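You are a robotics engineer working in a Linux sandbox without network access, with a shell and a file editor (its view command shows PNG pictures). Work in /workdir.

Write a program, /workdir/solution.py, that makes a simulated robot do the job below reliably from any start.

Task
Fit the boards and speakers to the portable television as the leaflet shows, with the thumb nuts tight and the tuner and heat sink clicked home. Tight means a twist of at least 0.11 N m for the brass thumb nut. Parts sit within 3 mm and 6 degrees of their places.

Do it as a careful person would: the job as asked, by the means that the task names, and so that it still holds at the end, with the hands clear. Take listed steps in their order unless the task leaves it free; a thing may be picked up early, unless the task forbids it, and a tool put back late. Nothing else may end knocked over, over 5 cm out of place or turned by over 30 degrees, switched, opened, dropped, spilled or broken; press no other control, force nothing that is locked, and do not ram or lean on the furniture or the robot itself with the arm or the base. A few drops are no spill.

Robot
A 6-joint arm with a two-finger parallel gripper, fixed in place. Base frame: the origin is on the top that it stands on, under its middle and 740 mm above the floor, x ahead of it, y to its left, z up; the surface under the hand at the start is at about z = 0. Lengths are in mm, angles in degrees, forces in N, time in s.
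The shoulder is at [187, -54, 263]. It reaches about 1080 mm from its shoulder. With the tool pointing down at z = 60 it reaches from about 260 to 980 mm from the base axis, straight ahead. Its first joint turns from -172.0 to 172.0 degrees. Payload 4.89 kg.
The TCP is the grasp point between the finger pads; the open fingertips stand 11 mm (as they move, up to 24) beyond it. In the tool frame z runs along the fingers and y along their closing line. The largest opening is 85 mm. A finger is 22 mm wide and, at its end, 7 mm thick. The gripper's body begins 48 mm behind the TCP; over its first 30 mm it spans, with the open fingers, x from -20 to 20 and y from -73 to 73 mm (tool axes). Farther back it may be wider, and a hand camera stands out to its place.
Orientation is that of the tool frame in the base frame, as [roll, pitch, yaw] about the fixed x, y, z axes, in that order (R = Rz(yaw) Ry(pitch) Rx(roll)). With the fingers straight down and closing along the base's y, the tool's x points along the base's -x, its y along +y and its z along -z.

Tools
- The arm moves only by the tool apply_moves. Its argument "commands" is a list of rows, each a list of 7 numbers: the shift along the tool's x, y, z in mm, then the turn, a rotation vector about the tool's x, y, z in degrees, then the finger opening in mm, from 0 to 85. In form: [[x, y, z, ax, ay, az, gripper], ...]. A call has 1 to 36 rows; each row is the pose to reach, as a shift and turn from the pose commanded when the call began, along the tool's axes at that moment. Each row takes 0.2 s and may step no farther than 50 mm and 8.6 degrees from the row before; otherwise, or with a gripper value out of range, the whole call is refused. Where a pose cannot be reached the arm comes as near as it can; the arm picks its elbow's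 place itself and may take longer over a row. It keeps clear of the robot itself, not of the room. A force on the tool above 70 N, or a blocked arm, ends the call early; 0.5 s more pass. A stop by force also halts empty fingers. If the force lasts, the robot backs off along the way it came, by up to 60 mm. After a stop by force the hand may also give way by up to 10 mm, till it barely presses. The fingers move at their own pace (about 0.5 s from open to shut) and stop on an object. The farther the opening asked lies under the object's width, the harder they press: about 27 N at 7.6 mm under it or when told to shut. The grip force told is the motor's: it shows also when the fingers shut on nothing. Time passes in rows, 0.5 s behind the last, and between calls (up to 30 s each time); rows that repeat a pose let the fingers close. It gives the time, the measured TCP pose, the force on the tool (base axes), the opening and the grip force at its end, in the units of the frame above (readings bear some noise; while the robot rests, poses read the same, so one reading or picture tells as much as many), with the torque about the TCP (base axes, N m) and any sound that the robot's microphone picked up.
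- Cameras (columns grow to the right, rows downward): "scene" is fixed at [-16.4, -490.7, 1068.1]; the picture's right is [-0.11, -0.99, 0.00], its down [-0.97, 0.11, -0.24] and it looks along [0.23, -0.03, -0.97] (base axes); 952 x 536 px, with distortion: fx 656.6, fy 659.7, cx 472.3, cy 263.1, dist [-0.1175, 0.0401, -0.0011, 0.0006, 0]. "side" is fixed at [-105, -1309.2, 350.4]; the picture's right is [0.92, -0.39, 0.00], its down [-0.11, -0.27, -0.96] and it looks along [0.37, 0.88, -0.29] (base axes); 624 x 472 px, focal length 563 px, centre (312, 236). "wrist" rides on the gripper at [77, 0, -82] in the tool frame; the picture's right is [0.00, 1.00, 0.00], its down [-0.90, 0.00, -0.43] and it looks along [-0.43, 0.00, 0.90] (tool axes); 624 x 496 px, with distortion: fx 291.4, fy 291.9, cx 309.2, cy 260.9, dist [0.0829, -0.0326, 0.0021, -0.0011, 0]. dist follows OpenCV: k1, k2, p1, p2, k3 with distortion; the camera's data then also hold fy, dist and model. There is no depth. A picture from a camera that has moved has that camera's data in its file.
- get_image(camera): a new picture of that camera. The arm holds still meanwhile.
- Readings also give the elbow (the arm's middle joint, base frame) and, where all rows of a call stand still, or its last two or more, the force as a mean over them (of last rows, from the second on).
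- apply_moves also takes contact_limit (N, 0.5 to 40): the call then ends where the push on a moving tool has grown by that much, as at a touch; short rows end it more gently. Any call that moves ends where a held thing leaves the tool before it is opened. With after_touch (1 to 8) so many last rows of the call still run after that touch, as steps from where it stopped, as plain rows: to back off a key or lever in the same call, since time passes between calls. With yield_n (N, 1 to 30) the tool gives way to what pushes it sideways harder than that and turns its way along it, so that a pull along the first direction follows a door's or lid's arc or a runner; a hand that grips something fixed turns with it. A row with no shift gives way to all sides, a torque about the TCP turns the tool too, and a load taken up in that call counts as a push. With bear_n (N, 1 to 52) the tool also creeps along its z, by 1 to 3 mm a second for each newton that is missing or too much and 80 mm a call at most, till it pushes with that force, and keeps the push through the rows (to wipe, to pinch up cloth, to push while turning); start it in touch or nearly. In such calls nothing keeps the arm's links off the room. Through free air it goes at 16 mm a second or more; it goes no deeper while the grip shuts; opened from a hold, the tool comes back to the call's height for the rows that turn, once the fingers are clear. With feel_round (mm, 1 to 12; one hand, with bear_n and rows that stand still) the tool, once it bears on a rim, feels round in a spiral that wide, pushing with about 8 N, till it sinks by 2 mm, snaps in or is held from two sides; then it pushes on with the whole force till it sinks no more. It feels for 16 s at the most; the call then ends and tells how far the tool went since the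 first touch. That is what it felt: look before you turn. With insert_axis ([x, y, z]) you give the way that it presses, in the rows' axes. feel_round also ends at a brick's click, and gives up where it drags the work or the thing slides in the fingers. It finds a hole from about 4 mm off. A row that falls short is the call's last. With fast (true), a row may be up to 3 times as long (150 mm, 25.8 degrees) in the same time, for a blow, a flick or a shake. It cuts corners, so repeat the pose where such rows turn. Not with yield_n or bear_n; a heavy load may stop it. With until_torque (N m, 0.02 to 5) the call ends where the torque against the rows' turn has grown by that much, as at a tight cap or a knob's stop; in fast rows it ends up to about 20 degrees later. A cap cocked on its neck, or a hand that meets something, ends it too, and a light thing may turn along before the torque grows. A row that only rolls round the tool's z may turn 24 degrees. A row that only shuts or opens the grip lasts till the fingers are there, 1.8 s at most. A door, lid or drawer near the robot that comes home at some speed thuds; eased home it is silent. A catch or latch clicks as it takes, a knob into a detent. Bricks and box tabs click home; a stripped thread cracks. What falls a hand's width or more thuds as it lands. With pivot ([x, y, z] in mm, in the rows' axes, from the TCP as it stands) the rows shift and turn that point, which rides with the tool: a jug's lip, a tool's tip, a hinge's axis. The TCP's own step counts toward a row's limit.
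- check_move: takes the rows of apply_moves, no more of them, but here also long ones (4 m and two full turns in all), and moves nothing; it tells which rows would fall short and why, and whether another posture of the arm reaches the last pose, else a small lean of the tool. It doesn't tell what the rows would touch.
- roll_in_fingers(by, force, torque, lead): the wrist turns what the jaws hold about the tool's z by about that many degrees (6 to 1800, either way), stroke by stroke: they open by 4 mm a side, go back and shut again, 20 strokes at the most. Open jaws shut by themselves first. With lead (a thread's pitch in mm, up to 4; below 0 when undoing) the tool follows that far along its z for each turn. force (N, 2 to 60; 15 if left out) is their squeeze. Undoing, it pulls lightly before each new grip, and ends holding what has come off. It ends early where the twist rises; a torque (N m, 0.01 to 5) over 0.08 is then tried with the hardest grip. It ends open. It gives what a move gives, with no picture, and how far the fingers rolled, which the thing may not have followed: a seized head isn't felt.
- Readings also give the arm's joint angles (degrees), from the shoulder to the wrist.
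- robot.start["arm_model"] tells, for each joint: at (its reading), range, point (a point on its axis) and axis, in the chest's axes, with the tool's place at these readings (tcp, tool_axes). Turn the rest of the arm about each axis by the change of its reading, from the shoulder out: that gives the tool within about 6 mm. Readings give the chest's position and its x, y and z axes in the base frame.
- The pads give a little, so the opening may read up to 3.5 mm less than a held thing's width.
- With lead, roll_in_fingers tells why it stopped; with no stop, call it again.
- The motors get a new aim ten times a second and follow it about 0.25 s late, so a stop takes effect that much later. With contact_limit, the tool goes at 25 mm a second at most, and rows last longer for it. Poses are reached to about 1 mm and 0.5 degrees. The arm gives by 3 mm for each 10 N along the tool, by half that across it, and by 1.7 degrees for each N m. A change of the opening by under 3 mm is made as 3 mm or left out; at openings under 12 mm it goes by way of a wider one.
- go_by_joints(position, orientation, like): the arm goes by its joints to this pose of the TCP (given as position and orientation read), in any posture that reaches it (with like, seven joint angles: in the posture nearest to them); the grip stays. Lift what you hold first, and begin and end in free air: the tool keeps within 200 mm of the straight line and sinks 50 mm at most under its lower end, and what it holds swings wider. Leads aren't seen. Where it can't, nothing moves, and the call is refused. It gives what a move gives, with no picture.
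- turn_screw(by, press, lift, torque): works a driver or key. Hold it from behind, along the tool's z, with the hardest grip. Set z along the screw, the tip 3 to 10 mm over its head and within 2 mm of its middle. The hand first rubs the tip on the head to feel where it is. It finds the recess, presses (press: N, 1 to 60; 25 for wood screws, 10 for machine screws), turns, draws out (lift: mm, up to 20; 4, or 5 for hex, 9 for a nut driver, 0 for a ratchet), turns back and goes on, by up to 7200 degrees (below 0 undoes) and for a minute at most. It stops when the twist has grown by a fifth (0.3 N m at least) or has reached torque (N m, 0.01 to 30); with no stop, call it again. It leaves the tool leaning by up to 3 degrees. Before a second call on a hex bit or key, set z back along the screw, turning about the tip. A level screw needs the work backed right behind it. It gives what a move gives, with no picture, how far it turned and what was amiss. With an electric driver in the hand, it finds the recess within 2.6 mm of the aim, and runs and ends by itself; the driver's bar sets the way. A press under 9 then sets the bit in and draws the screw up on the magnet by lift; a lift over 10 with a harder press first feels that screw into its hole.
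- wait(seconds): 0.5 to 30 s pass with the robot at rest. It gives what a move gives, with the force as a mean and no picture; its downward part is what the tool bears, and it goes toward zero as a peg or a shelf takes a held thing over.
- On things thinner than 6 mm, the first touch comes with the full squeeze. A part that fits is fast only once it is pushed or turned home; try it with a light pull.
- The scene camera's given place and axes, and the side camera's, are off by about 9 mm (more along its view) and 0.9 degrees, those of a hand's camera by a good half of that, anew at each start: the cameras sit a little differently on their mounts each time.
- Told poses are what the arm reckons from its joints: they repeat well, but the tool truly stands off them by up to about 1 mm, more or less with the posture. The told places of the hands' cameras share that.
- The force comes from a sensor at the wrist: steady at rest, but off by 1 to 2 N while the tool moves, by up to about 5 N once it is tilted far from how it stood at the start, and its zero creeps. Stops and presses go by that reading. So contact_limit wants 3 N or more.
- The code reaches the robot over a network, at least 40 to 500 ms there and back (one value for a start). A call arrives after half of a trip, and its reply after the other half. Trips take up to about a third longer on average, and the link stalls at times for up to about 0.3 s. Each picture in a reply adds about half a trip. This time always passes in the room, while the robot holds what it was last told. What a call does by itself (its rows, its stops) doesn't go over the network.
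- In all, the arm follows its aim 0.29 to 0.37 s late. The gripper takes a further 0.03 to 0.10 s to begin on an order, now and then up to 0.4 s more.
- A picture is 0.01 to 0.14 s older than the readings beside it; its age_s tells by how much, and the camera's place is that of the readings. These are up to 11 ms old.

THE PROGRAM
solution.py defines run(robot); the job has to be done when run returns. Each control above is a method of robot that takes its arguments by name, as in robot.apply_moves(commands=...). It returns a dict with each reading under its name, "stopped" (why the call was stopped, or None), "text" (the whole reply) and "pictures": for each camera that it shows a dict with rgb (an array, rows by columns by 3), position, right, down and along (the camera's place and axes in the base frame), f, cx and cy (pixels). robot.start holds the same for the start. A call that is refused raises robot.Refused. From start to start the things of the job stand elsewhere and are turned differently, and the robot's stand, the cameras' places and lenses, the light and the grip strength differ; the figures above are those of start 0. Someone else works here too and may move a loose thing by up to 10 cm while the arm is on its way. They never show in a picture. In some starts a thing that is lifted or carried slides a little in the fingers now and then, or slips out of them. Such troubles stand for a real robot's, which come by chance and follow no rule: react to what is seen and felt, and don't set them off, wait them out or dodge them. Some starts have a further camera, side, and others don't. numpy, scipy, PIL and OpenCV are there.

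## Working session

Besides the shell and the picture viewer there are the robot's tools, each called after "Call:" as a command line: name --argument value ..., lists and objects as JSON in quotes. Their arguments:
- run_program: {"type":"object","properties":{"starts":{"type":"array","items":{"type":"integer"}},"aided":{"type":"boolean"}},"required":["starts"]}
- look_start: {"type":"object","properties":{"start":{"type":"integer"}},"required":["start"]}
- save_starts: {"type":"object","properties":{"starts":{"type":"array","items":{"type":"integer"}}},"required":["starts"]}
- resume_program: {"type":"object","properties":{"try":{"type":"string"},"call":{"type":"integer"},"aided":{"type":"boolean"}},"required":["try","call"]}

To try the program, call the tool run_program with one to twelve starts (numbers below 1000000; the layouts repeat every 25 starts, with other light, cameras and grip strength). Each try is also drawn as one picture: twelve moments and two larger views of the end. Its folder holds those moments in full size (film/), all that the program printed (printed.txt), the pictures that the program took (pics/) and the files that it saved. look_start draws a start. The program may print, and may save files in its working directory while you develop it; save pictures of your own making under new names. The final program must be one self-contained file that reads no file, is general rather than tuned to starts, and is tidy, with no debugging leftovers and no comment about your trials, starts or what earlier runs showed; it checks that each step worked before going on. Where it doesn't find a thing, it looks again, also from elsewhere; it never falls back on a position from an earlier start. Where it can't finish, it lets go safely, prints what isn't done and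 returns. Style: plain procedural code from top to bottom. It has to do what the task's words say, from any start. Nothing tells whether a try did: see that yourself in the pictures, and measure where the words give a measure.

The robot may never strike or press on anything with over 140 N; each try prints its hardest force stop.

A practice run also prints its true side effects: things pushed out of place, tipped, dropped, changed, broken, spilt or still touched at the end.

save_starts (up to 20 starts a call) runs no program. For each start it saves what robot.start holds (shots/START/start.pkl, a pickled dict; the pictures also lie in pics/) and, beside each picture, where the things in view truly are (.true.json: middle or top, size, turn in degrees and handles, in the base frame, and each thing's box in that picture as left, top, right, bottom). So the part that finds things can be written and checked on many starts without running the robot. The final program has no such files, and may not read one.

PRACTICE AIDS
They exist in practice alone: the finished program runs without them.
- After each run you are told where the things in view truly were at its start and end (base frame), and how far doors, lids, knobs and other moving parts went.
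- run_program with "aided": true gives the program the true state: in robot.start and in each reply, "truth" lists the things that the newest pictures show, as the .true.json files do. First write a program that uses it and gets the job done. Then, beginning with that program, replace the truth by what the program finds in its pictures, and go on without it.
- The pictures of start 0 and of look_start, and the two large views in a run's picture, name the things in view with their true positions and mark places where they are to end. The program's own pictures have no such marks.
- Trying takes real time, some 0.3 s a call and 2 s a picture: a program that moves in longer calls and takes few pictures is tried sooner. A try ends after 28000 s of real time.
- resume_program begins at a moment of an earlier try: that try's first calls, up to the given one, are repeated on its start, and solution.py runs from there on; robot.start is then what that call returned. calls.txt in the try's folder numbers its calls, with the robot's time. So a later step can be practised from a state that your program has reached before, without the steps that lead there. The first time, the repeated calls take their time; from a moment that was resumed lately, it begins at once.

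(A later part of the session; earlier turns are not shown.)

```bash
cd /workdir && cat src/c_fit.py src/d_arm.py
```

```text
# ---------------------------------------------------------------- pictures and edge fitting

def edge_directions(log):
    """The doubled angle of the edge at each pixel, as a vector that is about 1 long on a clear edge."""
    dx, dy = cv2.Sobel(log, -1, 1, 0, scale=1 / 8), cv2.Sobel(log, -1, 0, 1, scale=1 / 8)
    ones = np.ones((1, 3), np.float32)
    xx, yy, xy = (cv2.transform(square, ones) for square in (dx * dx, dy * dy, dx * dy))
    return np.dstack([xx - yy, 2 * xy]) / (xx + yy + 0.06 ** 2)[..., None]


def make_view(picture, eye, screens=()):
    """A picture with its lens, the camera's pose and the things that ride in front of the camera."""
    rgb = cv2.GaussianBlur(picture["rgb"].astype(np.float32), (0, 0), 0.6)
    log = np.log(rgb + 10)
    return Bag(rgb=rgb, log=log, grain=edge_directions(log), eye=eye, screens=list(screens),
               focus=np.array([picture["f"], picture.get("fy", picture["f"])]),
               centre=np.array([picture["cx"], picture["cy"]]), lens=picture.get("dist", np.zeros(5)))


def project(view, points):
    q = (points - view.eye[:3, 3]) @ view.eye[:3, :3]
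    depth = np.maximum(q[..., 2], 1e-3)
    x, y = q[..., 0] / depth, q[..., 1] / depth
    k1, k2, p1, p2 = view.lens[:4]
    r = np.minimum(x * x + y * y, 2.2)
    s = 1 + r * (k1 + r * k2) + 2 * (p1 * y + p2 * x)
    return np.stack([x * s + p2 * r, y * s + p1 * r], -1) * view.focus + view.centre


def sample(image, pixels):
    return cv2.remap(image, np.clip(pixels, -9, 9999).astype(np.float32), None, cv2.INTER_LINEAR)


def hidden(points, eye, model, pose):
    """Which points the model's solids hide from the eye."""
    local = inv(pose)
    points = carry(local, points)
    rays = carry(local, eye) - points
    result = np.zeros(len(points), bool)
    for normals, offsets in model.hulls:
        rate = rays @ normals.T + 1e-9
        reach = (offsets - 0.1 - points @ normals.T) / rate
        result |= np.where(rate < 0, reach, 0).max(1) < np.where(rate > 0, reach, 1).min(1)
    return result


def shown(view, points, others=()):
    """Which points lie in the picture with neither the hand nor the other things in front of them."""
    pixels = project(view, points)
    keep = np.all((pixels > 3) & (pixels < np.subtract(view.rgb.shape[1::-1], 4)), 1)
    for model, pose in [*view.screens, *others]:
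        keep[keep] = ~hidden(points[keep], view.eye[:3, 3], model, pose)
    return keep


def edges_seen(model, pose, view, others=()):
    """The model's edge samples that the view shows: their numbers, pixels and inward normals."""
    sight = carry(inv(pose), view.eye[:3, 3]) - model.points
    face, other = (sight * model.face).sum(1) > 0, (sight * model.other).sum(1) > 0
    seen = np.flatnonzero((face != other) | (face & model.crease))
    points = carry(pose, model.points[seen])
    pixels = project(view, points)
    along = project(view, carry(pose, model.points[seen] + 0.1 * model.along[seen])) - pixels
    keep = shown(view, points, [(model, pose), *others])
    normals = along[:, ::-1] * [1, -1] / (norm(along, axis=1)[:, None] + 1e-9)
    return seen[keep], pixels[keep], normals[keep]


def find_edges(view, pixels, normals, signs, reach):
    """How far along each normal the best edge lies in the picture, and how clear it is (0 to 1)."""
    steps = np.arange(-reach - 1, reach + 1.1, 0.5)
    profile = sample(view.rgb, pixels[:, None] + normals[:, None] * steps[:, None])
    slope = (profile[:, 2:] - profile[:, :-2]) / (profile.mean((1, 2), keepdims=True) + 10)
    strength = norm(slope, axis=2) * (signs[:, None] * slope.sum(2) >= 0)
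    before, here, after = strength[:, :-2], strength[:, 1:-1], strength[:, 2:]
    clear = here ** 2 / (here ** 2 + 0.06 ** 2) * (here > before) * (here >= after)
    best = (clear * here ** 0.3 * np.exp(-0.7 * (steps[2:-2] / reach) ** 2)).argmax(1)
    before, here, after, clear = (a[np.arange(len(best)), best] for a in (before, here, after, clear))
    return steps[2:-2][best] + 0.25 * np.clip((after - before) / (2 * here - before - after + 1e-6), -1, 1), clear


def adjust(model, views, arrange, slack, reaches, others=()):
    """Edge fit over free numbers. arrange(numbers) gives the model's pose and each view's camera pose.

    slack is how far each number is likely to lie from zero. Returns the numbers and the share of edges that agree.
    """
    slack = np.array(slack, float)
    numbers, support = np.zeros(len(slack)), 0.0

    def arranged(values):
        pose, eyes = arrange(values)
        return pose, [Bag(**{**vars(view), "eye": eye}) for view, eye in zip(views, eyes)]

    for reach in reaches:
        pose, current = arranged(numbers)
        nudged = [arranged(numbers + 0.01 * unit) for unit in np.eye(len(slack))]
        rows = []
        for k, view in enumerate(current):
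            seen, pixels, normals = edges_seen(model, pose, view, others)
            if len(seen):
                offsets, clear = find_edges(view, pixels, normals, model.sign[seen], reach)
                rates = [((project(v[k], carry(p, model.points[seen])) - pixels) * normals).sum(1) / 0.01 for p, v in nudged]
                rows.append(np.c_[offsets, clear, model.weight[seen], np.transpose(rates) * slack])
        if sum(map(len, rows)) < 8:
            return numbers, 0.0
        table = np.concatenate(rows)
        (offsets, clear, weights), rates = table[:, :3].T, table[:, 3:]
        step = np.zeros(len(slack))
        for width in np.geomspace(reach, reach / 4, 4):
            trust = weights * clear / (1 + ((offsets - rates @ step) / width) ** 2) ** 2
            step = np.linalg.solve((rates.T * trust) @ rates + np.eye(len(slack)),
                                   (rates.T * trust) @ offsets - numbers / np.maximum(slack, 1e-9))
        numbers = numbers + step * slack
        support = np.average(clear * np.exp(-(offsets - rates @ step) ** 4), weights=weights)
    return numbers, support


def fit(model, pose, views, slack, reaches=(4, 3, 2, 1.5), others=(), frame=None):
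    """Refine a pose; slack holds its likely error along and about its own axes, or those of the frame."""
    frame = pose if frame is None else frame
    eyes, within = [view.eye for view in views], inv(frame) @ pose
    numbers, support = adjust(model, views, lambda n: (frame @ to_pose(n) @ within, eyes), slack, reaches, others)
    return frame @ to_pose(numbers) @ within, support


def best_of(fits):
    return max(fits, key=lambda result: result[1], default=(None, 0.0))


def scan(model, poses, views, span, step):
    """Slide each pose over a level grid. Returns (score, pose) for each, the best match of edge directions first."""
    line = np.arange(-span, span + step / 2, step)
    grid = np.array([(x, y, 0) for x in line for y in line])
    grains = [cv2.GaussianBlur(view.grain, (0, 0), max(0.6 * step * view.focus[0] / norm(poses[0][:3, 3] - view.eye[:3, 3]), 0.3))
              for view in views]
    results = []
    for pose in poses:
        scores, total = np.zeros(len(grid)), 0.15 * model.weight.sum() * len(views)
        for view, grain in zip(views, grains):
            seen, _, normals = edges_seen(model, pose, view)
            if len(seen):
                wanted = np.c_[normals[:, 0] ** 2 - normals[:, 1] ** 2, 2 * normals.prod(1)] * model.weight[seen, None]
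                found = sample(grain, project(view, carry(pose, model.points[seen]) + grid[:, None]))
                scores, total = scores + (found * wanted).sum((1, 2)), total + model.weight[seen].sum()
        results.append((scores.max() / total, shift(*grid[scores.argmax()]) @ pose))
    return sorted(results, key=lambda result: -result[0])


def match(model, pose, views):
    """How well the pictures' edges run as the model's do at this pose: about 0 by chance, 0.5 at best."""
    return scan(model, [pose], views, 0, 0.5)[0][0]


# ---------------------------------------------------------------- spotting things by outline and colour

def likeness(colours, ranges):
    """How well colours (redness, blueness, brightness) lie within ranges, from 0 to 1."""
    low, high = np.transpose(ranges).astype(np.float32)
    return np.clip(np.minimum(colours - low, high - colours).min(-1) / 0.12 + 0.5, 0, 1)


def make_map(view, height, span, pitch, others):
    """The picture laid flat on a level plane round the place that the camera looks at, with colours and edge directions."""
    ahead = view.eye[:3, :3] @ [0, -0.2, 1]
    middle = view.eye[:3, 3] + ahead * (height - view.eye[2, 3]) / min(ahead[2], -0.6)
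    ticks = np.arange(-span, span, pitch, dtype=np.float32)
    points = np.dstack([*np.meshgrid(ticks + middle[0], ticks + middle[1]), np.full((len(ticks),) * 2, height)])
    log = sample(view.log, project(view, points))
    coarse = points[2::4, 2::4]
    visible = shown(view, coarse.reshape(-1, 3), others).reshape(coarse.shape[:2])
    level = log.mean(2)
    usual = np.median(level[2::4, 2::4][visible]) if visible.any() else 0
    colours = np.dstack([log[..., 0] - log[..., 1] - state.white[0], log[..., 2] - log[..., 1] - state.white[1], level - usual])
    return Bag(view=view, points=points, pitch=pitch, colours=colours.astype(np.float32), grain=edge_directions(log),
               visible=cv2.resize(visible.astype(np.float32), level.shape))


def make_look(outlines, height, pitch, yaws, colour, patches=None):
    """How a thing's top looks: its outlines, and its colour within the first of them or within the patches."""
    return Bag(outlines=outlines, height=height, pitch=pitch, yaws=yaws, colour=colour, patches=patches or outlines[:1])


def spot(look, flat, most):
    """The likeliest poses of a thing on a map: where its top's outline and its colour both match."""
    shrink = max(1, round(look.pitch / flat.pitch))
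    pitch = shrink * flat.pitch
    colour, grain, points = (cv2.resize(image, None, fx=1 / shrink, fy=1 / shrink, interpolation=cv2.INTER_AREA) for image in
                             (likeness(flat.colours, look.colour) * flat.visible, flat.grain, flat.points))
    grain = cv2.split(cv2.GaussianBlur(grain, (0, 0), 0.7))
    model = make_model([mark(outline, 0) for outline in look.outlines], pitch)
    size = int(norm(model.points, axis=1).max() / pitch) + 3
    best, best_yaw = np.zeros_like(colour), np.zeros_like(colour)
    for yaw in look.yaws:
        spin = turn(z=yaw)
        face, edges = np.zeros((2 * size + 1,) * 2, np.float32), np.zeros((2, 2 * size + 1, 2 * size + 1), np.float32)
        for outline in look.patches:
            cv2.fillPoly(face, [np.round(16 * (outline @ spin[:2, :2].T / pitch + size)).astype(np.int32)], 1.0, shift=4)
        x, y = np.round(carry(spin, model.points)[:, :2] / pitch + size).astype(int).T
        a, b = carry(spin, model.along)[:, :2].T
        for kernel, wanted in zip(edges, (b * b - a * a, -2 * a * b)):
            np.add.at(kernel, (y, x), wanted / len(wanted))
        score = sum(map(correlate, grain, edges)) * np.maximum(correlate(colour, face / face.sum()), 0)
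        best_yaw[score > best] = yaw
        best = np.maximum(best, score)
    found = []
    while len(found) < most and best.max() > 0.08:
        y, x = np.unravel_index(best.argmax(), best.shape)
        found.append(Bag(score=best[y, x], point=points[y, x], yaw=best_yaw[y, x]))
        cv2.circle(best, (int(x), int(y)), int(0.7 * size), 0, -1)
    return found


def correlate(image, kernel):
    return cv2.filter2D(image, -1, kernel, borderType=cv2.BORDER_CONSTANT)


def along_sight(eye, point, height):
    """Where the line of sight through a point meets another height."""
    return eye + (point - eye) * (height - eye[2]) / (point[2] - eye[2])


# ---------------------------------------------------------------- the arm and what it must keep clear of

SHOULDER = np.array([60.0, 0.0, 263.0])
UPPER, FORE, OFFSET, LINK, HAND = 425.0, 392.0, 133.5, 100.0, 242.0
LIMITS = np.array([[-167, -92, 9, -64, -150, -172], [167, 109, 156, 270, 150, 172]])
DOWN = np.diag([-1.0, 1.0, -1.0, 1.0])


def cross(a, b):
    return np.array([a[1] * b[2] - a[2] * b[1], a[2] * b[0] - a[0] * b[2], a[0] * b[1] - a[1] * b[0]])


def joints_for(tool, side):
    """Joint angles for a tool pose with the wrist bent to this side (1 or -1), or None."""
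    z = tool[:3, 2]
    wrist = tool[:3, 3] - HAND * z - SHOULDER
    if norm(wrist[:2]) < OFFSET + 20:
        return None
    pan = np.arctan2(wrist[1], wrist[0]) - np.arcsin(OFFSET / norm(wrist[:2]))
    ahead, left = np.array([np.cos(pan), np.sin(pan), 0]), np.array([-np.sin(pan), np.cos(pan), 0])
    if abs(z @ left) > 0.85:
        return None
    pitch = np.arctan2(-side * z @ ahead, -side * z[2])
    link = np.sin(pitch) * UP - np.cos(pitch) * ahead
    u, v = (wrist + LINK * link) @ ahead, (wrist + LINK * link)[2]
    bend = (u * u + v * v - UPPER ** 2 - FORE ** 2) / (2 * UPPER * FORE)
    if abs(bend) > 1:
        return None
    elbow = np.arccos(bend)
    lift = np.arctan2(u, v) - np.arctan2(FORE * np.sin(elbow), UPPER + FORE * bend)
    roll = np.arctan2(cross(link, tool[:3, 0]) @ z, link @ tool[:3, 0])
    joints = np.degrees([pan, lift, elbow, lift + elbow - pitch, side * np.arccos(z @ left), roll])
    joints[[0, 3]] = (joints[[0, 3]] + [180, 76]) % 360 - [180, 76]
    return joints if np.all((LIMITS[0] < joints) & (joints < LIMITS[1])) else None


def rod(a, b, radius, count):
    share = np.linspace(0, 1, count)[:, None]
    return np.c_[a + share * (b - a), np.full(count, radius)]


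def arm_shape(joints):
    """The tool's pose and balls (x, y, z, radius) along the upper arm, the forearm and the wrist."""
    pan, lift, elbow, wrist_pitch, bend, roll = np.radians(joints)
    ahead, left = np.array([np.cos(pan), np.sin(pan), 0]), np.array([-np.sin(pan), np.cos(pan), 0])
    knee = SHOULDER + UPPER * (np.sin(lift) * ahead + np.cos(lift) * UP)
    end = knee + FORE * (np.sin(lift + elbow) * ahead + np.cos(lift + elbow) * UP)
    pitch = lift + elbow - wrist_pitch
    link = np.sin(pitch) * UP - np.cos(pitch) * ahead
    wrist = end + OFFSET * left - LINK * link
    z = np.cos(bend) * left - np.sin(bend) * (np.sin(pitch) * ahead + np.cos(pitch) * UP)
    x = np.cos(roll) * link + np.sin(roll) * cross(z, link)
    tool = np.eye(4)
    tool[:3] = np.c_[x, cross(z, x), z, wrist + HAND * z]
    upper = np.r_[rod(SHOULDER - 150 * UP, SHOULDER + 20 * UP, 60, 6), rod(SHOULDER + 38 * left, SHOULDER + 158 * left, 60, 4),
                  rod(SHOULDER + 138 * left, knee + 138 * left, 50, 12)]
    fore = rod(knee + 7 * left, end + 7 * left, 40, 12)
    fore[:3, 3] = 66, 60, 54
    joint = np.r_[rod(end - 13 * left, end + 127 * left, 40, 4), rod(wrist + 110 * link, wrist, 40, 4),
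                  rod(wrist - 20 * z, wrist + 60 * z, 40, 3)]
    return tool, upper, fore, joint


def finger_length(opening):
    """How far the fingertips stand beyond the TCP."""
    return np.sqrt(57.1 ** 2 - (opening / 2 - 4.9) ** 2) - 32.3


def hand_shape(opening):
    """Balls that fill the fingers, the gripper's body and the camera, in the tool's frame."""
    tip, y = finger_length(opening), opening / 2
    finger = [(x, y + out, tip - 1.75, 1.75) for x in np.linspace(-9.25, 9.25, 5) for out in (1.75, 5.25)]
    finger += [(x, y + r, tip - back, r) for back, r in ((7, 3.5), (14, 3.5), (23, 6), (34, 7)) for x in (r - 11, 0, 11 - r)]
    finger += [(x, *rest) for x in (-7, 7) for rest in ((y + 11, tip - 50, 12), (y + 20, tip - 52, 12), (y / 2 + 12, -62, 12))]
    finger += [(0, y / 2 + 40, -62, 13), (0, 57, -80, 15)]
    body = [(0, 0, -105, 42), (0, 0, -145, 40), (82, 0, -100, 26), (55, 0, -122, 22), (-48, 0, -105, 22)]
    return np.r_[finger, np.multiply(finger, [1, -1, 1, 1]), body]


def hand_model(opening):
    """The parts of the hand that hide things from its camera."""
    tip, y = finger_length(opening), opening / 2
    fingers = [block(oblong(length, far - near, 0, side * (near + far) / 2), -100, end) for side in (-1, 1)
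               for length, near, far, end in ((23, y, y + 9, tip + 0.5), (23, y, y + 14, tip - 18), (40, y, y + 36, tip - 36),
                                              (40, 8, y + 9, tip - 52))]
    return make_model(fingers + [block(oblong(80, 90), -160, -62)])


def place_balls(pose, balls):
    return np.c_[carry(pose, balls[:, :3]), balls[:, 3]]


def pack_boxes(things):
    """The boxes of (model, pose) pairs as arrays in the base frame."""
    return Bag(middle=np.concatenate([carry(pose, model.boxes[:, :3]) for model, pose in things]),
               axes=np.array([pose[:3, :3] for model, pose in things for _ in model.boxes]),
               size=np.concatenate([model.boxes[:, 3:] for model, _ in things]))


def gap_to_boxes(balls, boxes, steep=1.0):
    """The least gap between balls and boxes; a gap above a box counts steep times."""
    local = np.abs((balls[None, :, :3] - boxes.middle[:, None]) @ boxes.axes)
    half, corner = boxes.size[:, None, :3], boxes.size[:, None, 3]
    beside = norm(np.maximum(local[..., :2] - half[..., :2] + corner[..., None], 0), axis=2) - corner - balls[:, 3]
    above = steep * (local[..., 2] - half[..., 2] - balls[:, 3])
    return (np.hypot(np.maximum(beside, 0), np.maximum(above, 0)) + np.minimum(np.maximum(beside, above), 0)).min()


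def gap_between(a, b):
    return (norm(a[:, None, :3] - b[:, :3], axis=2) - a[:, None, 3] - b[:, 3]).min()


def clearance(joints, hand, boxes, steep=1.0):
    """The gap between arm and room, or below zero where the arm comes too near itself."""
    tool, upper, fore, wrist = arm_shape(joints)
    hand = place_balls(tool, hand)
    own = min(gap_between(hand, np.r_[upper, fore]), gap_between(wrist, upper)) - 28
    if own < 0:
        return own
    wrist_gap = gap_to_boxes(wrist, boxes)
    return min(gap_to_boxes(hand, boxes, steep), gap_to_boxes(fore, boxes) - 25, max(wrist_gap - 15, (wrist_gap - 5) / 4))
```

```bash
cd /workdir && cat src/e_move.py src/f_find.py
```

```text
# ---------------------------------------------------------------- moving

CRUISE = 80.0


def note(reply):
    """Keep a reply's readings."""
    state.reply = reply
    state.tool = shift(*reply["position"])
    state.tool[:3, :3] = Rotation.from_euler("xyz", reply["orientation"], degrees=True).as_matrix()
    state.joints = np.delete(reply["joint angles"], 2)
    state.side = 1 if state.joints[4] > 0 else -1
    state.sounds.append(reply.get("heard"))


def rows_for(poses):
    origin = inv(state.aim)
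    return [[*map(float, to_row(origin @ pose)), float(state.grip)] for pose in poses]


def stride(a, b, step=46.0):
    """How many rows the way from a to b needs."""
    row = to_row(inv(a) @ b)
    return max(norm(row[:3]) / step, norm(row[3:]) / 8)


def line(a, b, step=46.0):
    count = max(1, int(np.ceil(stride(a, b, step))))
    return [blend(a, b, k / count) for k in range(1, count + 1)]


def follow(poses, **options):
    """Move through the poses, a row each. Returns whether the last was reached."""
    poses = list(poses)
    while poses:
        count = 1
        while count < min(len(poses), 36) and norm(to_row(inv(state.aim) @ poses[count])[3:]) < 170:
            count += 1
        note(state.robot.apply_moves(commands=rows_for(poses[:count]), **options))
        end, poses = poses[count - 1], poses[count:]
        if state.reply["stopped"] or stride(end, state.tool, 8) > 1:
            state.aim = state.tool
            return False
        loaded = options or norm(state.reply["contact_force"]) > 4
        state.aim = end if loaded else blend(end, state.tool, 0.4)
    return True


def go_straight(goal, step=46.0):
    return follow(line(state.aim, goal, step) + [goal])


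def set_fingers(opening):
    state.grip = opening
    note(state.robot.apply_moves(commands=rows_for([state.aim])))
    return state.reply["opening"]


def fixtures():
    """Model and pose of all that stays where it is."""
    return state.room + state.built


def shapes(parts):
    return [(part.kind.model, part.pose) for part in parts]


def obstacles(without=None):
    return pack_boxes([(TABLE, np.eye(4))] + fixtures() + shapes(part for part in state.parts if part is not without))


def load_shape(model, grip):
    """Small balls just inside a held thing's foot and top, in the tool's frame."""
    points = [box[:3] + np.maximum(box[3:6] - [4, 4, 1], 0) * corner for box in model.boxes
              for corner in product(np.linspace(-1, 1, 2 + int(box[3] / 12)), (-1, 1), (-1, 1))]
    return place_balls(inv(grip), np.c_[points, np.ones(len(points))])


def path_gap(poses, side, hand, boxes):
    """The least clearance along a path, or -1 where the arm cannot follow it."""
    least, last = np.inf, None
    for pose in poses:
        joints = joints_for(pose, side)
        if joints is None or last is not None and np.abs(joints - last).max() > 40:
            return -1.0
        least, last = min(least, clearance(joints, hand, boxes, 3)), joints
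        if least < 0:
            break
    return least


def lowest(tool, hand):
    balls = place_balls(tool, hand)
    return (balls[:, 2] - balls[:, 3]).min()


def ways_up(pose, side, hand, boxes):
    """Paths from a pose to cruising height and above, moving aside where an overhang or the arm's reach asks for it."""
    rise = max(CRUISE - lowest(pose, hand), 0)
    slides = [(far * np.cos(a), far * np.sin(a)) for far in (25, 50, 90, 150) for a in np.radians(range(0, 360, 45))]
    for (margin, first), slide, knee in [((1, 0), (0, 0), 0), *product(((6, 20), (2, 20), (1, 2)), slides, (rise, 0))]:
        corners = [pose, shift(0, 0, first) @ pose, shift(*slide, max(knee, first)) @ pose] if any(slide) else [pose]
        corners.append(shift(*slide, max(rise, first)) @ pose)
        checked = [p for a, b in zip(corners, corners[1:]) for p in line(a, b, 12)]
        if path_gap(checked[1:] or checked, side, hand, boxes) > margin:
            break
    else:
        return []
    ways = [corners]
    for extra in (50, 110, 180, 260):
        top = shift(0, 0, extra) @ corners[-1]
        if path_gap(line(ways[-1][-1], top), side, hand, boxes) < 8:
            break
        ways.append(corners[:-1] + [top])
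    return ways


def swing(a, b, hand, boxes, margin):
    """Tool poses along a straight line in joint space, or None where it comes too low or too near something."""
    count = int(max(stride(arm_shape(a)[0], arm_shape(b)[0]), np.abs(b - a).max() / 10)) + 1
    while True:
        steps = np.linspace(a, b, count + 1)
        tools = [arm_shape(joints)[0] for joints in steps]
        longest = max(map(stride, tools, tools[1:]))
        if longest <= 1:
            break
        count = int(count * longest) + 1
    for joints, tool in zip(steps[:0:-1], tools[:0:-1]):
        if lowest(tool, hand) < CRUISE - 5 or clearance(joints, hand, boxes) < margin:
            return None
    return tools[1:]


def detour(a, b, side, hand, boxes, margin):
    """Tool poses from posture a to posture b by way of others, found by growing a random tree from each end."""
    dice, trees = np.random.default_rng(0), ([[a]], [[b]])
    for k in range(600):
        near, far = trees[k % 2], trees[1 - k % 2]
        path = near[dice.integers(len(near))]
        new = path[-1] + dice.normal(size=6) * [12, 15, 15, 15, 10, 30] * dice.choice([0.3, 1, 2])
        other = min(far, key=lambda way: norm(way[-1] - new))
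        sound = joints_for(arm_shape(new)[0], side)
        if sound is not None and norm(sound - new) < 1 and swing(path[-1], new, hand, boxes, margin):
            near.append(path + [new])
            if swing(new, other[-1], hand, boxes, margin):
                stops, poses = (near[-1] + other[::-1])[::-1 if k % 2 else 1], []
                while len(stops) > 1:
                    legs = ((n, swing(stops[0], stops[n], hand, boxes, margin)) for n in range(len(stops) - 1, 0, -1))
                    n, leg = next((n, leg) for n, leg in legs if leg)
                    stops, poses = stops[n:], poses + leg + leg[-1:]
                return poses
    return None


def find_route(start, goal, side, hand, boxes):
    """Rows from start to goal: up, across and down."""
    ups, downs = ways_up(start, side, hand, boxes), ways_up(goal, side, hand, boxes)
    pairs = sorted(product(range(len(ups)), range(len(downs))), key=sum)
    for k, (up, down) in enumerate((ups[i], downs[j]) for i, j in pairs + pairs[-1:]):
        a, b = joints_for(up[-1], side), joints_for(down[-1], side)
        margin = np.clip(0.8 * min(clearance(end, hand, boxes) for end in (a, b)), 1, 20)
        across = swing(a, b, hand, boxes, margin) if k < len(pairs) else detour(a, b, side, hand, boxes, margin)
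        if across:
            legs = [[p for a, b in zip(way, way[1:]) if stride(a, b) > 0.01 for p in line(a, b) + [b]] for way in (up, down[::-1])]
            return legs[0] + across + across[-1:] + legs[1]
    return None


def in_reach(poses):
    """The robot's own verdict on a path."""
    rows = np.array(rows_for(poses[::-1][::len(poses) // 36 + 1][::-1]))
    for before, row in zip(rows, rows[1:]):
        if norm(row[3:6] - before[3:6]) > 180:
            row[3:6] *= 1 - 360 / norm(row[3:6])
    try:
        text = state.robot.check_move(commands=rows.tolist())["text"]
    except state.robot.Refused:
        return False
    if "fall short" in text: log("SHORT", text[:400], rows[-1])
    return "fall short" not in text


def change_side(hand, boxes):
    """Flip the wrist to its other posture, over the most open place."""
    spots = [turn(z=pan) @ shift(400, 0, 240) @ DOWN for pan in range(-130, 131, 10)]
    spots = [shift(*SHOULDER[:2]) @ spot for spot in spots]
    room = [min(gap_to_boxes(np.array([[*spot[:2, 3], 480, 290]]), boxes), 60) - 0.1 * apart(spot, state.tool) for spot in spots]
    for k in np.argsort(room)[::-1][:4]:
        here = spots[k] @ turn(z=np.clip(state.joints[5], -120, 120) - joints_for(spots[k], state.side)[5])
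        route = find_route(state.aim, here, state.side, hand, boxes)
        if route and in_reach(route) and follow(route):
            there = here @ turn(z=180)
            angles = Rotation.from_matrix(there[:3, :3]).as_euler("xyz", degrees=True)
            like = np.insert(joints_for(there, -state.side), 2, 0)
            try:
                note(state.robot.go_by_joints(position=there[:3, 3].tolist(), orientation=angles.tolist(), like=like.tolist()))
            except state.robot.Refused:
                continue
            state.aim = state.tool
            return


def travel(goal, side, opening=None):
    """Bring the tool to a pose by a clear way. Returns whether it got there."""
    hand = np.r_[hand_shape(state.reply["opening"]), hand_shape(state.grip if opening is None else opening)]
    if state.held:
        hand = np.r_[hand, load_shape(state.held.kind.model, state.held.pose)]
    boxes = obstacles()
    raised = shift(0, 0, 30) @ state.aim
    if not ways_up(state.aim, state.side, hand, boxes) and joints_for(raised, state.side) is not None:
        follow(line(state.aim, raised, 5), contact_limit=8)
    if side != state.side:
        change_side(hand, boxes)
    route = side == state.side and find_route(state.aim, goal, side, hand, boxes)
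    if not route or not in_reach(route):
        return False
    if state.held:
        route = [pose for a, b in zip([state.aim] + route, route) for pose in line(a, b, 20)]
    state.grip = state.grip if opening is None else opening
    return follow(route)


def effort(joints, origin):
    """About how many seconds lie between two postures."""
    return np.abs(joints - origin).max() / 40 + 15 * (joints[4] * origin[4] < 0)


def snap():
    """A picture from the hand's camera, placed by the tool's reading and the camera's mount."""
    picture = state.robot.get_image(camera="wrist")["pictures"]["wrist"]
    told = camera_pose(picture)
    told[:3, 3] = carry(state.tool, state.lens_place)
    view = make_view(picture, told @ state.mount, [(hand_model(state.reply["opening"]), state.tool)])
    view.told, view.tool, view.side, view.grip = told, state.tool, state.side, state.grip
    return view


def camera_pose(picture):
    pose = shift(*picture["position"])
    pose[:3, :3] = Rotation.from_matrix(np.transpose([picture["right"], picture["down"], picture["along"]])).as_matrix()
    return pose


def look_at(point, distance, near=None, slant=9):
    """A picture of a point from about straight above it, or from as steep a side and as near as the arm allows."""
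    near = state.joints if near is None else near
    hand, boxes = hand_shape(state.grip), obstacles()
    sight = pack_boxes(fixtures())
    first = heading(arm_shape(near)[0] @ DOWN)
    for stretch, berth in ((1, 20), (1, 6), (1.3, 6), (1.7, 6)):
        aim, options = np.append(state.lens_place + carry(turn(y=-slant), stretch * distance * UP), 1), []
        for lean, yaw, side in product((0, 15, -15, 30, -30, 45), range(0, 360, 30 if berth > 10 else 15), (1, -1)):
            axes = turn(z=first + yaw) @ turn(y=-lean) @ DOWN
            tool = shift(*(point - (axes @ aim)[:3])) @ axes
            joints = joints_for(tool, side)
            if joints is not None:
                options.append((effort(joints, near) + abs(lean) / 5, len(options), tool, joints, side))
        for _, _, tool, joints, side in sorted(options):
            ray = rod(carry(tool, state.lens_place), point + 45 * UP, 8, 12)
            if clearance(joints, hand, boxes) > berth and gap_to_boxes(ray, sight) > 0 and travel(tool, side):
                return snap()
    return None


# ---------------------------------------------------------------- the television and the hand camera's mount

TV_LOOK = make_look([oblong(340, 224)], PLATE, 5, range(0, 180, 2), [(0.35, 1.4), (-1.2, 0.1), (-2, 2)],
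                    [oblong(6, 50, x) for x in (-178, 178)])


def find_tv():
    """Look round from high up till a picture shows the television. Returns whether it was found."""
    outward = state.tool[:2, 3] - SHOULDER[:2]
    inward = shift(*SHOULDER) @ turn(z=max(-95 - state.joints[0], 0)) @ shift(*-SHOULDER)
    go_straight(inward @ shift(*outward * min(560 / norm(outward) - 1, 0), max(430 - state.tool[2, 3], 0)) @ state.aim)
    first = np.degrees(np.arctan2(outward[1], outward[0]))
    for lean, pan in product((10, 30), sorted(range(-80, 101, 30), key=lambda pan: abs(pan - 0.6 * first))):
        if not travel(shift(*SHOULDER[:2]) @ turn(z=pan) @ shift(380, 0, 440) @ turn(y=-lean) @ DOWN, 1, 85):
            continue
        view, fits = snap(), []
        for found, flip in product(spot(TV_LOOK, make_map(view, PLATE, 600, 2.5, state.room), 2), BOTH):
            guesses = [shift(*along_sight(view.eye[:3, 3], found.point, PLATE + z) - PLATE * UP) @ turn(z=found.yaw + flip + angle)
                       for z in (-10, 0, 10) for angle in (-2, 0, 2)]
            fits.append(fit(TV, scan(TV, guesses, [view], 20, 2.5)[0][1], [view], [5, 5, 8, 0.5, 0.5, 2], others=state.room))
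        pose, support = best_of(fits)
        log("tv", pan, [round(s, 2) for p, s in fits])
        if support > 0.65:
            place_room(shift(*pose[:2, 3]) @ turn(z=heading(pose)))
            return True
    return False


def place_room(tv, leaflet=None):
    """Put the bench's fixtures round the television. Till the leaflet is measured, it gets a wide berth."""
    cards = [tv @ shift(x, 150) @ LEAN for x in (-70, 70)] if leaflet is None else [leaflet]
    state.tv = tv
    state.room = [(STAND, np.eye(4)), (TV, tv), (RACK, tv), (CLUTTER, tv), (CARD, tv @ shift(575, 170, 59) @ LEAN)]
    state.room += [(CARD, card) for card in cards] + [(CARD_FOOT, card @ inv(LEAN)) for card in cards]


def fit_leaflet(view):
    guesses = [state.tv @ shift(x, 166) @ turn(z=yaw) @ LEAN for x in range(-125, 126, 50) for yaw in range(-9, 10, 3)]
    return best_of(fit(CARD, pose, [view], [5, 3, 2, 0.7, 1, 1], (6, 4, 3, 2)) for _, pose in scan(CARD, guesses, [view], 24, 4)[:8])


def find_leaflet():
    """Measure where the leaflet stands, so that the hand may work close to it."""
    for x in (0, 150, -150):
        view = look_at(carry(state.tv, (x, 90, 0)), 450)
        leaflet, support = fit_leaflet(view) if view else (None, 0)
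        log("leaflet", support)
        if support > 0.85:
            place_room(state.tv, leaflet)
            return


def calibrate():
    """Spin the camera over the television to find the television's pose and the camera's mount."""
    views, found = [], []
    over = shift(*state.tv[:2, 3], 175) @ DOWN
    over = over @ turn(z=-joints_for(over @ turn(z=1), 1)[5])
    for roll in np.array([135, 45, -45, -135]) * (1 if state.joints[5] > 0 else -1):
        if travel(over @ turn(z=roll), 1, 85):
            view = snap()
            guesses = [shift(0, 0, z) @ state.tv @ turn(z=a) for z in (-7, 0, 7) for a in (-2, 0, 2)]
            pose, support = fit(TV, scan(TV, guesses, [view], 27, 3)[0][1], [view], [3, 3, 5, 0.4, 0.4, 1], (6, 4, 3, 2, 1.5))
            log("cal", rp(pose), support)
            if support > 0.4:
                views.append(view)
                found.append(pose)
    if len(views) < 3:
        return False
    rows = np.concatenate([np.c_[np.eye(3)[:, :2], -view.told[:3, :3]] for view in views])
    x, y, *offset = np.linalg.lstsq(rows, np.concatenate([pose[:3, 3] for pose in found]), rcond=None)[0]
    tv = shift(x, y) @ turn(z=heading(found[0]))

    def arrange(n):
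        return tv @ shift(*n[:2]) @ turn(z=n[2]), [view.told @ shift(*offset) @ to_pose(n[3:]) for view in views]

    numbers, support = adjust(TV, views, arrange, [3, 3, 1, 4, 4, 4, 1, 1, 1], (5, 4, 3, 2, 1.5, 1.5))
    state.mount = shift(*offset) @ to_pose(numbers[3:])
    place_room(arrange(numbers)[0])
    plate = carry(state.tv, [(x, y, PLATE) for x in range(-90, 70, 10) for y in range(-90, 91, 10)])
    colours = np.concatenate([sample(view.log, project(view, plate[shown(view, plate)])[None])[0] for view in views])
    state.white = np.median(colours[:, [0, 2]] - colours[:, [1]], axis=0)
    log("calibrated", rp(state.tv), to_row(state.mount), support, state.white)
    return support > 0.5


def begin(robot):
    state.sounds = []
    note(robot.start)
    state.robot, state.aim, state.grip, state.held = robot, state.tool, 85, None
    state.mount, state.white = np.eye(4), np.zeros(2)
    state.room, state.built, state.parts = [(STAND, np.eye(4))], [], []
    state.fumbled, state.last_known = set(), state.tool
    state.lens_place = carry(inv(state.tool), robot.start["pictures"]["wrist"]["position"])
```

```bash
cd /workdir && cat src/g_kinds.py src/h_see.py src/i_plan.py
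```

```text
# ---------------------------------------------------------------- the kinds of parts

FACES = [np.eye(4), turn(y=90), turn(y=-90), turn(x=90), turn(x=-90), turn(x=180)]
ACROSS = (90, 270)


def pinches(width, floor, x=0.0, y=0.0, yaws=(0,), cost=0.0, leans=(12, 24, 33, 39, 43, 46, 50, 58)):
    """Grips from above across a thing's y (turned by yaw), with the fingertips' lowest corner at the floor."""
    grips = []
    for yaw, lean, (play, tight) in product(yaws, (0, *leans, *np.negative(leans)), ((14, 0), (7, 6))):
        corner = np.sign(lean)
        tips = shift(x, y, floor + 5 * abs(np.sin(np.radians(lean)))) @ turn(z=yaw) @ turn(y=-lean) @ DOWN
        grips.append(Bag(pose=tips @ shift(-6 * corner, 0, -finger_length(width)), width=width, opening=min(width + play, 85),
                         release=min(width + play / 3 + 2, 85), shut=width - 9, firm=True,
                         cost=cost + tight + 0.5 * abs(lean) + 4 * abs(corner)))
    return grips


def skew_pinches(length, width, floor, yaws):
    """Grips askew to a thing's sides, which either turn it square or take it by its corners to a better place."""
    grips = []
    for yaw in (yaw for yaw in yaws if yaw % 90):
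        s, c = np.abs([np.sin(np.radians(yaw)), np.cos(np.radians(yaw))])
        span = min(length * s + width * c, (width + 22 * s) / c)
        for grip in pinches(span, floor, 0, 0, (yaw,), 55, (12, 24, 33, 41, 49)):
            grips.append(Bag(**{**vars(grip), "shut": width - 9, "firm": False}))
    return grips


def edge_pinches(*places):
    return [grip for x in places for grip in pinches(56, -4, x, 0, BOTH, abs(x) / 5)]


def lying(size, face):
    """The pose of a body of this size that lies on a face, with its middle over the origin."""
    return shift(0, 0, np.abs(face[2, :3]) @ size / 2) @ face @ shift(0, 0, -size[2] / 2)


def resting(kind, grip):
    """The best pose in which a grip can set a thing down, how far it must drop for the hand to clear the table, and a cost."""
    for rank, face in enumerate(kind.rests):
        if (face @ grip.pose)[2, 2] < -0.45 and abs((face @ grip.pose)[2, 1]) < 0.4:
            pose = lying(kind.size, face)
            drop = max(3 - lowest(pose @ grip.pose, hand_shape(grip.release)), 0)
            return pose, drop, 3 * drop + 150 * (rank > 0) + 30 * rank * (kind is KINDS.tuner)
    return lying(kind.size, FACES[0]), 0, np.inf


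def rescue_grips(size, faces):
    """Grips for a thing that has fallen over."""
    grips = []
    for face in faces:
        length, width, height = np.abs(face[:3, :3]) @ size
        for (across, yaws), floor in product(((width, BOTH), (length, ACROSS)), np.arange(2, 0.7 * height, height / 5)):
            for grip in pinches(across, floor, 0, 0, yaws, 60 + 2 * floor, (20, 33, 45)):
                grips.append(Bag(**{**vars(grip), "pose": inv(lying(size, face)) @ grip.pose}))
    return grips


def make_kind(name, model, size, turns, entry, seat, clear, flips, look, grips):
    """size: its body's box. turns: in how many ways it fits its place. entry: how far it slides on.

    seat: how high over its place it may bear once it has slid on. clear: the least support of a sighting.
    flips: the turns that its outline leaves open.
    """
    board, ring, boxes = size[0] > 100, turns > 2, pack_boxes([(model, np.eye(4))])
    faces = [] if board else FACES[1:3] + FACES[5:] if ring else FACES[1:]
    grips = [grip for grip in grips + rescue_grips(size, faces)
             if gap_to_boxes(place_balls(grip.pose, hand_shape(grip.width + 4)), boxes) > 0.7]
    rests = [FACES[k] for k in ([0, 4, 2, 1] if model is TUNER else [0, 3, 4] if model is SPEAKER else range(5))]
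    if ring:
        lies = [turn(y=angle) for angle in range(0, 181 if model is NUT else 91, 45)]
    else:
        lean = min(1200 / size[0], 30)
        lies = FACES[:1] + faces + [turn(x=20), turn(x=-20), turn(y=lean), turn(y=-lean)]
    return Bag(name=name, model=model, plain=Bag(**{**vars(model), "weight": model.weight ** 0.3}), size=np.array(size),
               radius=norm(model.points[:, :2], axis=1).max(), board=board, ring=ring, snaps=model is TUNER or model is SINK, entry=entry, seat=seat,
               clear=clear, flips=flips, look=look, lies=lies, rests=rests, grips=sorted(grips, key=lambda grip: grip.cost),
               spins=[turn(z=angle) for angle in np.arange(turns) * 360 / turns],
               slack=np.array([4, 4, 8 * board, 10 * board, 5 * board, 5 * (not ring)]))


ANY, GREY, DARK = (-3, 3), (-0.13, 0.16), (-0.25, 0.25)
BROWN_TINT, GREEN_TINT = [(0.07, 0.45), (-0.6, -0.15), ANY], [(-0.9, -0.18), (-0.5, 0), ANY]
KINDS = Bag(
    brown=make_kind(
        "brown supply board", BROWN, (200, 56, THICK), 1, 12, 4, 0.72, BOTH,
        make_look([oblong(200, 56)], THICK, 3, range(0, 180, 3), BROWN_TINT),
        edge_pinches(0, 25, -25, 50, -50) + pinches(30, 12, 0, 0, ACROSS, 25) + pinches(22, 12, 0, 0, BOTH, 25)),
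    green=make_kind(
        "green signal board", GREEN, (200, 56, THICK), 1, 12, 4, 0.6, BOTH,
        make_look([oblong(200, 56)], THICK, 3, range(0, 180, 3), GREEN_TINT),
        edge_pinches(23, -23, 50, -50) + pinches(17.5, 4, 0, 21.7, ACROSS, 40) + pinches(13, 7, 0, 21.7, BOTH, 50)),
    speaker=make_kind(
        "slim speaker", SPEAKER, (74, 34, 24), 2, 10, 3.5, 0.45, (0,),
        make_look([oval(62, 28), oblong(74, 34)], 24, 2, range(0, 180, 9), [GREY, GREY, (-2, 0.25)]),
        pinches(34, 8) + pinches(34, 8, 20, cost=20) + pinches(34, 8, -20, cost=20) + pinches(74, 15, 0, 0, (90,), 25)
        + pinches(18, 2, 52, cost=60) + pinches(18, 2, -52, cost=60) + skew_pinches(74, 34, 14, range(-30, 31, 15))),
    tuner=make_kind(
        "tuner", TUNER, (36, 24, 16), 1, 5, 3.4, 0.62, BOTH,
        make_look([oblong(35.7, 23.7)], 16, 2, range(0, 180, 12), [GREY, GREY, (0, 3)]),
        pinches(36, 7, 0, 0, ACROSS) + pinches(24, 7, 9, 0, BOTH, 15) + skew_pinches(36, 24, 7, range(0, 360, 15))),
    sink=make_kind(
        "heat sink", SINK, (30, 30, 18), 2, 5, 3.4, 0.5, (0, 90),
        make_look([oblong(30, 30)], 18, 2, range(0, 90, 10), [DARK, DARK, (-3, -0.35)]),
        pinches(30, 8, 0, 0, (90,)) + pinches(30, 8, cost=5) + skew_pinches(30, 30, 8, range(0, 180, 15))),
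    nut=make_kind(
        "brass thumb nut", NUT, (19.4, 19.4, 14), 24, 10.4, 6.3, 0.78, (0,),
        make_look([disc(19.7)], 14, 1, [0], [(-0.12, 0.45), (-0.9, 0.1), (-0.6, 3)]), pinches(19.4, 6)),
    bush=make_kind(
        "blue bush", BUSH, (15, 15, 10), 24, 20, 5, 0.68, (0,),
        make_look([disc(15)], 10, 1, [0], [(-0.8, -0.28), (0.33, 0.9), ANY]), pinches(15, 2)),
    spacer=make_kind(
        "white spacer", SPACER, (13, 13, 12), 24, 24, 5, 0.72, (0,),
        make_look([disc(13)], 12, 1, [0], [GREY, GREY, (0, 3)]), pinches(13, 2)))


# ---------------------------------------------------------------- finding the parts

def loose(kind):
    return [part for part in state.parts if part.kind is kind]


def tints(view, points):
    """Redness and blueness at points, with 0 for brightness."""
    log = sample(view.log, project(view, points)[None])[0]
    return np.c_[log[:, [0, 2]] - log[:, [1]] - state.white, np.zeros(len(log))]


def right_way_round(kind, view, score, pose):
    """How likely a part is turned this way: the tuner tells by its brass socket, the heat sink by its fins, a nut by its collar."""
    if kind is KINDS.tuner:
        points = carry(pose, [(-8, y, z) for y in (-15, -18, -21) for z in (9, 11)])
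        points = points[shown(view, points, [(TUNER_CASE, pose)])]
        return np.mean(tints(view, points) @ [1, -1, 0]) if len(points) else 0.25
    if kind is KINDS.nut:
        return -match(NUT_COLLAR, pose, [view])
    return match(SINK_TOP, pose, [view]) if kind is KINDS.sink else score


def settle(kind, view, found, others):
    """Fit a kind's model to a spotted outline, which may be its top or its foot. Returns its pose and the support."""
    fits = []
    nudges = (-3, 0, 3) if len(kind.look.yaws) > 1 else (0,)
    for rest, level in [(2, THICK), (16, THICK)] if kind.board else [(0, kind.look.height), (0, 3)]:
        place = shift(*along_sight(view.eye[:3, 3], found.point, rest + level) - level * UP)
        ranked = [scan(kind.model, [place @ turn(z=found.yaw + flip + nudge) for nudge in nudges], [view], 6 + 4.5 * kind.board, 1.5)[0]
                  for flip in kind.flips]
        ranked.sort(key=lambda result: -right_way_round(kind, view, *result))
        reaches = (6, 4, 3, 2, 1.5) if kind.board else (3, 2, 1.5)
        fits += [fit(kind.model, pose, [view], kind.slack, reaches, others) for _, pose in ranked[:1 + kind.board]]
    return best_of(fits)


def in_view(part, view, others, share, slant):
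    """Whether at least this share of a part would show, at a slant from straight above of no more than this."""
    sight = view.eye[:3, 3] - part.pose[:3, 3]
    return norm(sight[:2]) < slant * sight[2] and shown(view, carry(part.pose, part.kind.model.points[::3]), others).mean() >= share


def on_a_board(kind, pose, view):
    """Whether a small thing is ringed by a board's colour, as the board's own components are."""
    ring = carry(pose, np.c_[np.r_[disc(2 * kind.radius + 14), disc(2 * kind.radius + 34)], np.full(48, 13)])
    ring = ring[shown(view, ring, fixtures())]
    colours = tints(view, ring) if len(ring) else np.zeros((1, 3))
    return np.mean(np.maximum(likeness(colours, BROWN_TINT), likeness(colours, GREEN_TINT))) > 0.35


def overlap(a, b):
    middle = np.array([[*carry(a.pose, a.kind.model.boxes[0, :3]), 5]])
    return gap_to_boxes(middle, pack_boxes([(b.kind.model, b.pose)]), 0.3) < 0


def sightings(view):
    """The loose parts that a view shows, the large kinds first."""
    height = view.eye[2, 3]
    flat = make_map(view, 13, 0.9 * height + 20, max(height / 290, 0.8), fixtures())
    parts = []
    for kind in vars(KINDS).values():
        for found in spot(kind.look, flat, 8 if kind.ring else 4 if kind is KINDS.speaker else 2):
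            guess = Bag(kind=kind, pose=shift(*found.point[:2]))
            if any(overlap(guess, other) for other in parts) or kind.radius < 30 and on_a_board(kind, guess.pose, view):
                continue
            others = fixtures() + shapes(parts)
            pose, support = settle(kind, view, found, others)
            part = Bag(kind=kind, pose=pose, support=support, trouble=0)
            clear = support * min(found.score / 0.35 + kind.board, 1) > kind.clear
            if clear and in_view(part, view, others, 0.7, 1.0) and not any(overlap(part, other) for other in parts):
                parts.append(part)
    return parts


def take_stock(view):
    """Bring the list of loose parts up to date with a view."""
    seen, kept = sightings(view), []
    others = fixtures() + shapes(seen)
    for old in state.parts:
        same = [new for new in seen if overlap(old, new) or overlap(new, old)]
        for new in same:
            new.trouble = old.trouble
        if not same and (not in_view(old, view, others, 0.95, 0.65) or scan(old.kind.plain, [old.pose], [view], 3, 1)[0][0] > 0.22):
            kept.append(old)
    state.parts = seen + kept


# ---------------------------------------------------------------- finding a part that has fallen

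def middle(part):
    return carry(part.pose, part.kind.size * UP / 2)


def ground_under(eye, point):
    """The level of the first broad surface that a line of sight through a point meets."""
    boxes, level = pack_boxes([(TV, state.tv), (RACK, state.tv)] + state.built), 0.0
    for centre, axes, half in zip(boxes.middle, boxes.axes, boxes.size):
        top = centre[2] + half[2]
        local = (along_sight(eye, point, top + 4) - centre) @ axes
        if level < top and half[:2].min() > 12.5 and np.all(np.abs(local[:2]) < half[:2]):
            level = top
    return level


def suspects(kind, view, before, others):
    """Places that have changed to a kind's colour since an earlier picture from the same place, as parts with a score."""
    flat, eye = make_map(view, 8, 1.1 * view.eye[2, 3], 1.2, others), view.eye[:3, 3]
    now, then = (cv2.GaussianBlur(np.log(sample(v.rgb, project(v, flat.points)) + 25), (0, 0), 1.2) for v in (view, before))
    change = norm(now - then - np.median((now - then)[flat.visible > 0.5], axis=0), axis=2)
    change = np.clip((change - norm(np.gradient(then, axis=(0, 1)), axis=(0, 3))) / 0.1 - 0.7, 0, 1) * (flat.visible > 0.99)
    score = cv2.GaussianBlur(change * (0.2 + likeness(flat.colours, kind.look.colour)), (0, 0), 0.45 * kind.radius / flat.pitch)
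    peaks = (score > 0.18) & (score == cv2.dilate(score, np.ones((2 * int(kind.radius) + 11,) * 2)))
    found = []
    for point, height in zip(flat.points[peaks], score[peaks]):
        pose = shift(*along_sight(eye, point, ground_under(eye, point) + kind.size[2] / 2) - kind.size * UP / 2)
        found.append(Bag(kind=kind, pose=pose, support=0, trouble=-1, eye=eye, score=height / (1 + apart(pose, state.last_known) / 100)))
    return found


def come_to_rest(kind, pose):
    """The pose itself, or, where it is nearly so, the pose that lies flat on a face and on the surface beneath."""
    centre = carry(pose, kind.size * UP / 2)
    axis = max(np.r_[pose[:3, :3].T, -pose[:3, :3].T], key=lambda axis: axis[2])
    level = turn(*np.degrees(cross(axis, UP))) @ shift(*-centre) @ pose
    height = ground_under(centre + 100 * UP, centre) + np.abs(level[2, :3]) @ kind.size / 2
    raised = (np.abs(pose[2, :3]) - np.abs(level[2, :3])) @ kind.size
    if kind.board or raised > 7 or axis[2] < np.cos(np.radians(13)):
        return pose
    return shift(*centre[:2], height if centre[2] < height + 3 else centre[2]) @ level


def stands_out(model, pose, view, point, span):
    """How well colour alone tells a model's silhouette from the rest of a window round a point, from 0 to 1."""
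    eye, ticks = view.eye[:3, 3], np.linspace(-span, span, 60)
    window = carry(shift(*point - eye + 1.5 * span * (point - eye) / norm(point - eye)) @ view.eye, list(product(ticks, ticks, [0])))
    window = window[shown(view, window)]
    inside = hidden(window, eye, model, pose).astype(float)
    if not 0 < inside.sum() < len(inside):
        return 0.0
    colours = sample(view.log, project(view, window)[None])[0]
    terms = np.c_[colours, colours.mean(1) ** 2, np.ones(len(colours))]
    return 1 - np.var(inside - terms @ np.linalg.lstsq(terms, inside, rcond=None)[0]) / np.var(inside)


def merit(kind, score, pose, views, point):
    """A score of edges, weighed by how a part's silhouette stands out round a point and by the signs of its way up."""
    plain = np.mean([stands_out(kind.model, pose, view, point, 1.3 * kind.radius + 10) for view in views])
    turned = np.mean([right_way_round(kind, view, 0, pose) for view in views])
    return score * (0.3 + plain) * (1 + 0.3 * np.clip(turned, -1, 1))


def settle_stray(part, views):
    """Fit a part's model near its place in every way that it may lie. Returns the part as it lies, and a score."""
    kind, fits = part.kind, []
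    eye, point = getattr(part, "eye", middle(part) + 100 * UP), middle(part)
    ground, grade = ground_under(eye, point), 1 + kind.radius / 60
    starts = [other.pose for other in [part] + loose(kind) if norm(middle(other) - point) < 25]
    for lie in kind.lies:
        rest = lying(kind.size, lie)
        half = carry(rest, kind.size * UP / 2)[2]
        yaws = [0] if kind.ring and abs(lie[2, 2]) > 0.99 else np.arange(0, 360, min(500 / kind.radius, 15))
        guesses = [shift(*along_sight(eye, point, ground + level + half) - half * UP) @ turn(z=yaw) @ rest
                   for level in np.arange(-12 * (ground > 12), 30, 6 * round(grade)) for yaw in yaws]
        ranked = scan(kind.plain, guesses, views, 7 + 0.22 * kind.radius, 1.4 * grade)[:40]
        starts += [pose for _, pose in sorted(ranked, key=lambda result: -merit(kind, *result, views, point))[:3]]
    for pose in starts:
        pose, support = fit(kind.plain, pose, views, [2, 2, 3, 7, 7, 5 * (not kind.ring)], (3 * grade, 2 * grade, 2, 1.5))
        fits.append((Bag(kind=kind, pose=pose, support=support, trouble=part.trouble), match(kind.plain, pose, views)))
    point = middle(best_of((found, merit(kind, score, found.pose, views, point)) for found, score in fits)[0])
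    fits = [(found, merit(kind, score, found.pose, views, point)) for found, score in fits]
    log("stray", kind.name, [(round(tilt(p.pose)), round(float(s), 2)) for p, s in sorted(fits, key=lambda f: -f[1])[:7]], rp(best_of(fits)[0].pose), best_of(fits)[0].support)
    found, score = best_of(fits)
    found.pose = come_to_rest(kind, found.pose)
    return found, score


# ---------------------------------------------------------------- choosing a grip

HOVER, LIFT = 18.0, 8.0


def stances(kind, pose, grip, stand_offs, lift, hand, boxes, sides=(1, -1)):
    """The ways to stand at a part's pose with a grip and at one of the stand-offs from it, each with a cost for tight room."""
    def has_exit(tool, away, side):
        laden = np.r_[hand_shape(grip.width), load_shape(kind.model, grip.pose)]
        return ways_up(away, side, hand, boxes) and ways_up(shift(0, 0, lift) @ tool, side, laden, boxes)

    found = []
    for spin, side in product(kind.spins[::12] if kind.ring and tilt(pose) > 20 else kind.spins, sides):
        tool = pose @ spin @ grip.pose
        room = path_gap([tool], side, hand, boxes) if tool[2, 2] < -0.45 else -1
        for k, away in enumerate(stand_offs(tool) if room > 0.8 else ()):
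            gap = min(room, path_gap(line(tool, away, 15), side, hand, boxes))
            if gap > 0.8:
                found.append(Bag(spin=spin, pose=tool, away=away, side=side, joints=joints_for(tool, side),
                                 cost=40 * np.exp(-gap / 2.5) + 12 * k, has_exit=cache(partial(has_exit, tool, away, side))))
            if gap > 8:
                break
    return found


def pick_stances(kind, pose, grip, boxes):
    def stand_offs(tool):
        return tool @ shift(0, 0, -55), tool @ shift(0, 0, -32), shift(0, 0, 32) @ tool

    return stances(kind, pose, grip, stand_offs, LIFT, np.r_[hand_shape(grip.opening), hand_shape(grip.width + 2)], boxes)


def place_stances(kind, goal, grip, boxes, side):
    """The stances for setting a part down. The wrist cannot change its side while the hand holds something."""
    lift = kind.entry + HOVER
    return stances(kind, goal, grip, lambda tool: [shift(0, 0, lift) @ tool], lift, hand_shape(grip.release), boxes, [side])


def choose_grip(kind, pose, goal, boxes):
    """The cheapest grip that takes a part from a pose and lets it be set at the goal (if there is one), or None."""
    best = None
    for grip in kind.grips:
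        cost = grip.cost + (resting(kind, grip)[2] if goal is None else 0 if grip.firm else np.inf)
        if id(grip) in state.spurned or cost + 8 >= (best.cost if best else np.inf):
            continue
        picks = pick_stances(kind, pose, grip, boxes)
        if goal is None:
            pairs = [(pick, pick) for pick in picks]
        else:
            places = {side: place_stances(kind, goal, grip, boxes, side) for side in {pick.side for pick in picks}}
            pairs = [(pick, place) for pick in picks for place in places[pick.side]]
        plans = [Bag(grip=grip, pick=pick, place=place, cost=cost + pick.cost + place.cost + effort(pick.joints, state.joints)
                     + 2 * effort(place.joints, pick.joints)) for pick, place in pairs]
        plans = sorted(plans + [best] * bool(best), key=lambda plan: plan.cost)
        best = next((plan for plan in plans if plan.pick.has_exit() and plan.place.has_exit()), None)
    return best


def make_plan(part, goal):
    """A grip that brings the part to the goal, or else any grip, with which it can be put in a better place."""
    boxes = obstacles(part)
    return choose_grip(part.kind, part.pose, goal, boxes) or choose_grip(part.kind, part.pose, None, boxes)


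def spare_places(kind):
    """Free places on the table where the arm works well, the best first."""
    boxes, places = pack_boxes(fixtures() + shapes(state.parts)), []
    for x, y, yaw in product(range(-480, 481, 40), range(-280, 121, 40), range(0, 360, 45)):
        place = state.tv @ shift(x, y) @ turn(z=yaw)
        room = gap_to_boxes(place_balls(place, load_shape(kind.model, np.eye(4))), boxes, 0.3)
        if room > 13:
            places.append((abs(norm(place[:2, 3] - SHOULDER[:2]) - 520) - 4 * min(room, 50), len(places), place))
    return [place for *_, place in sorted(places)]
```

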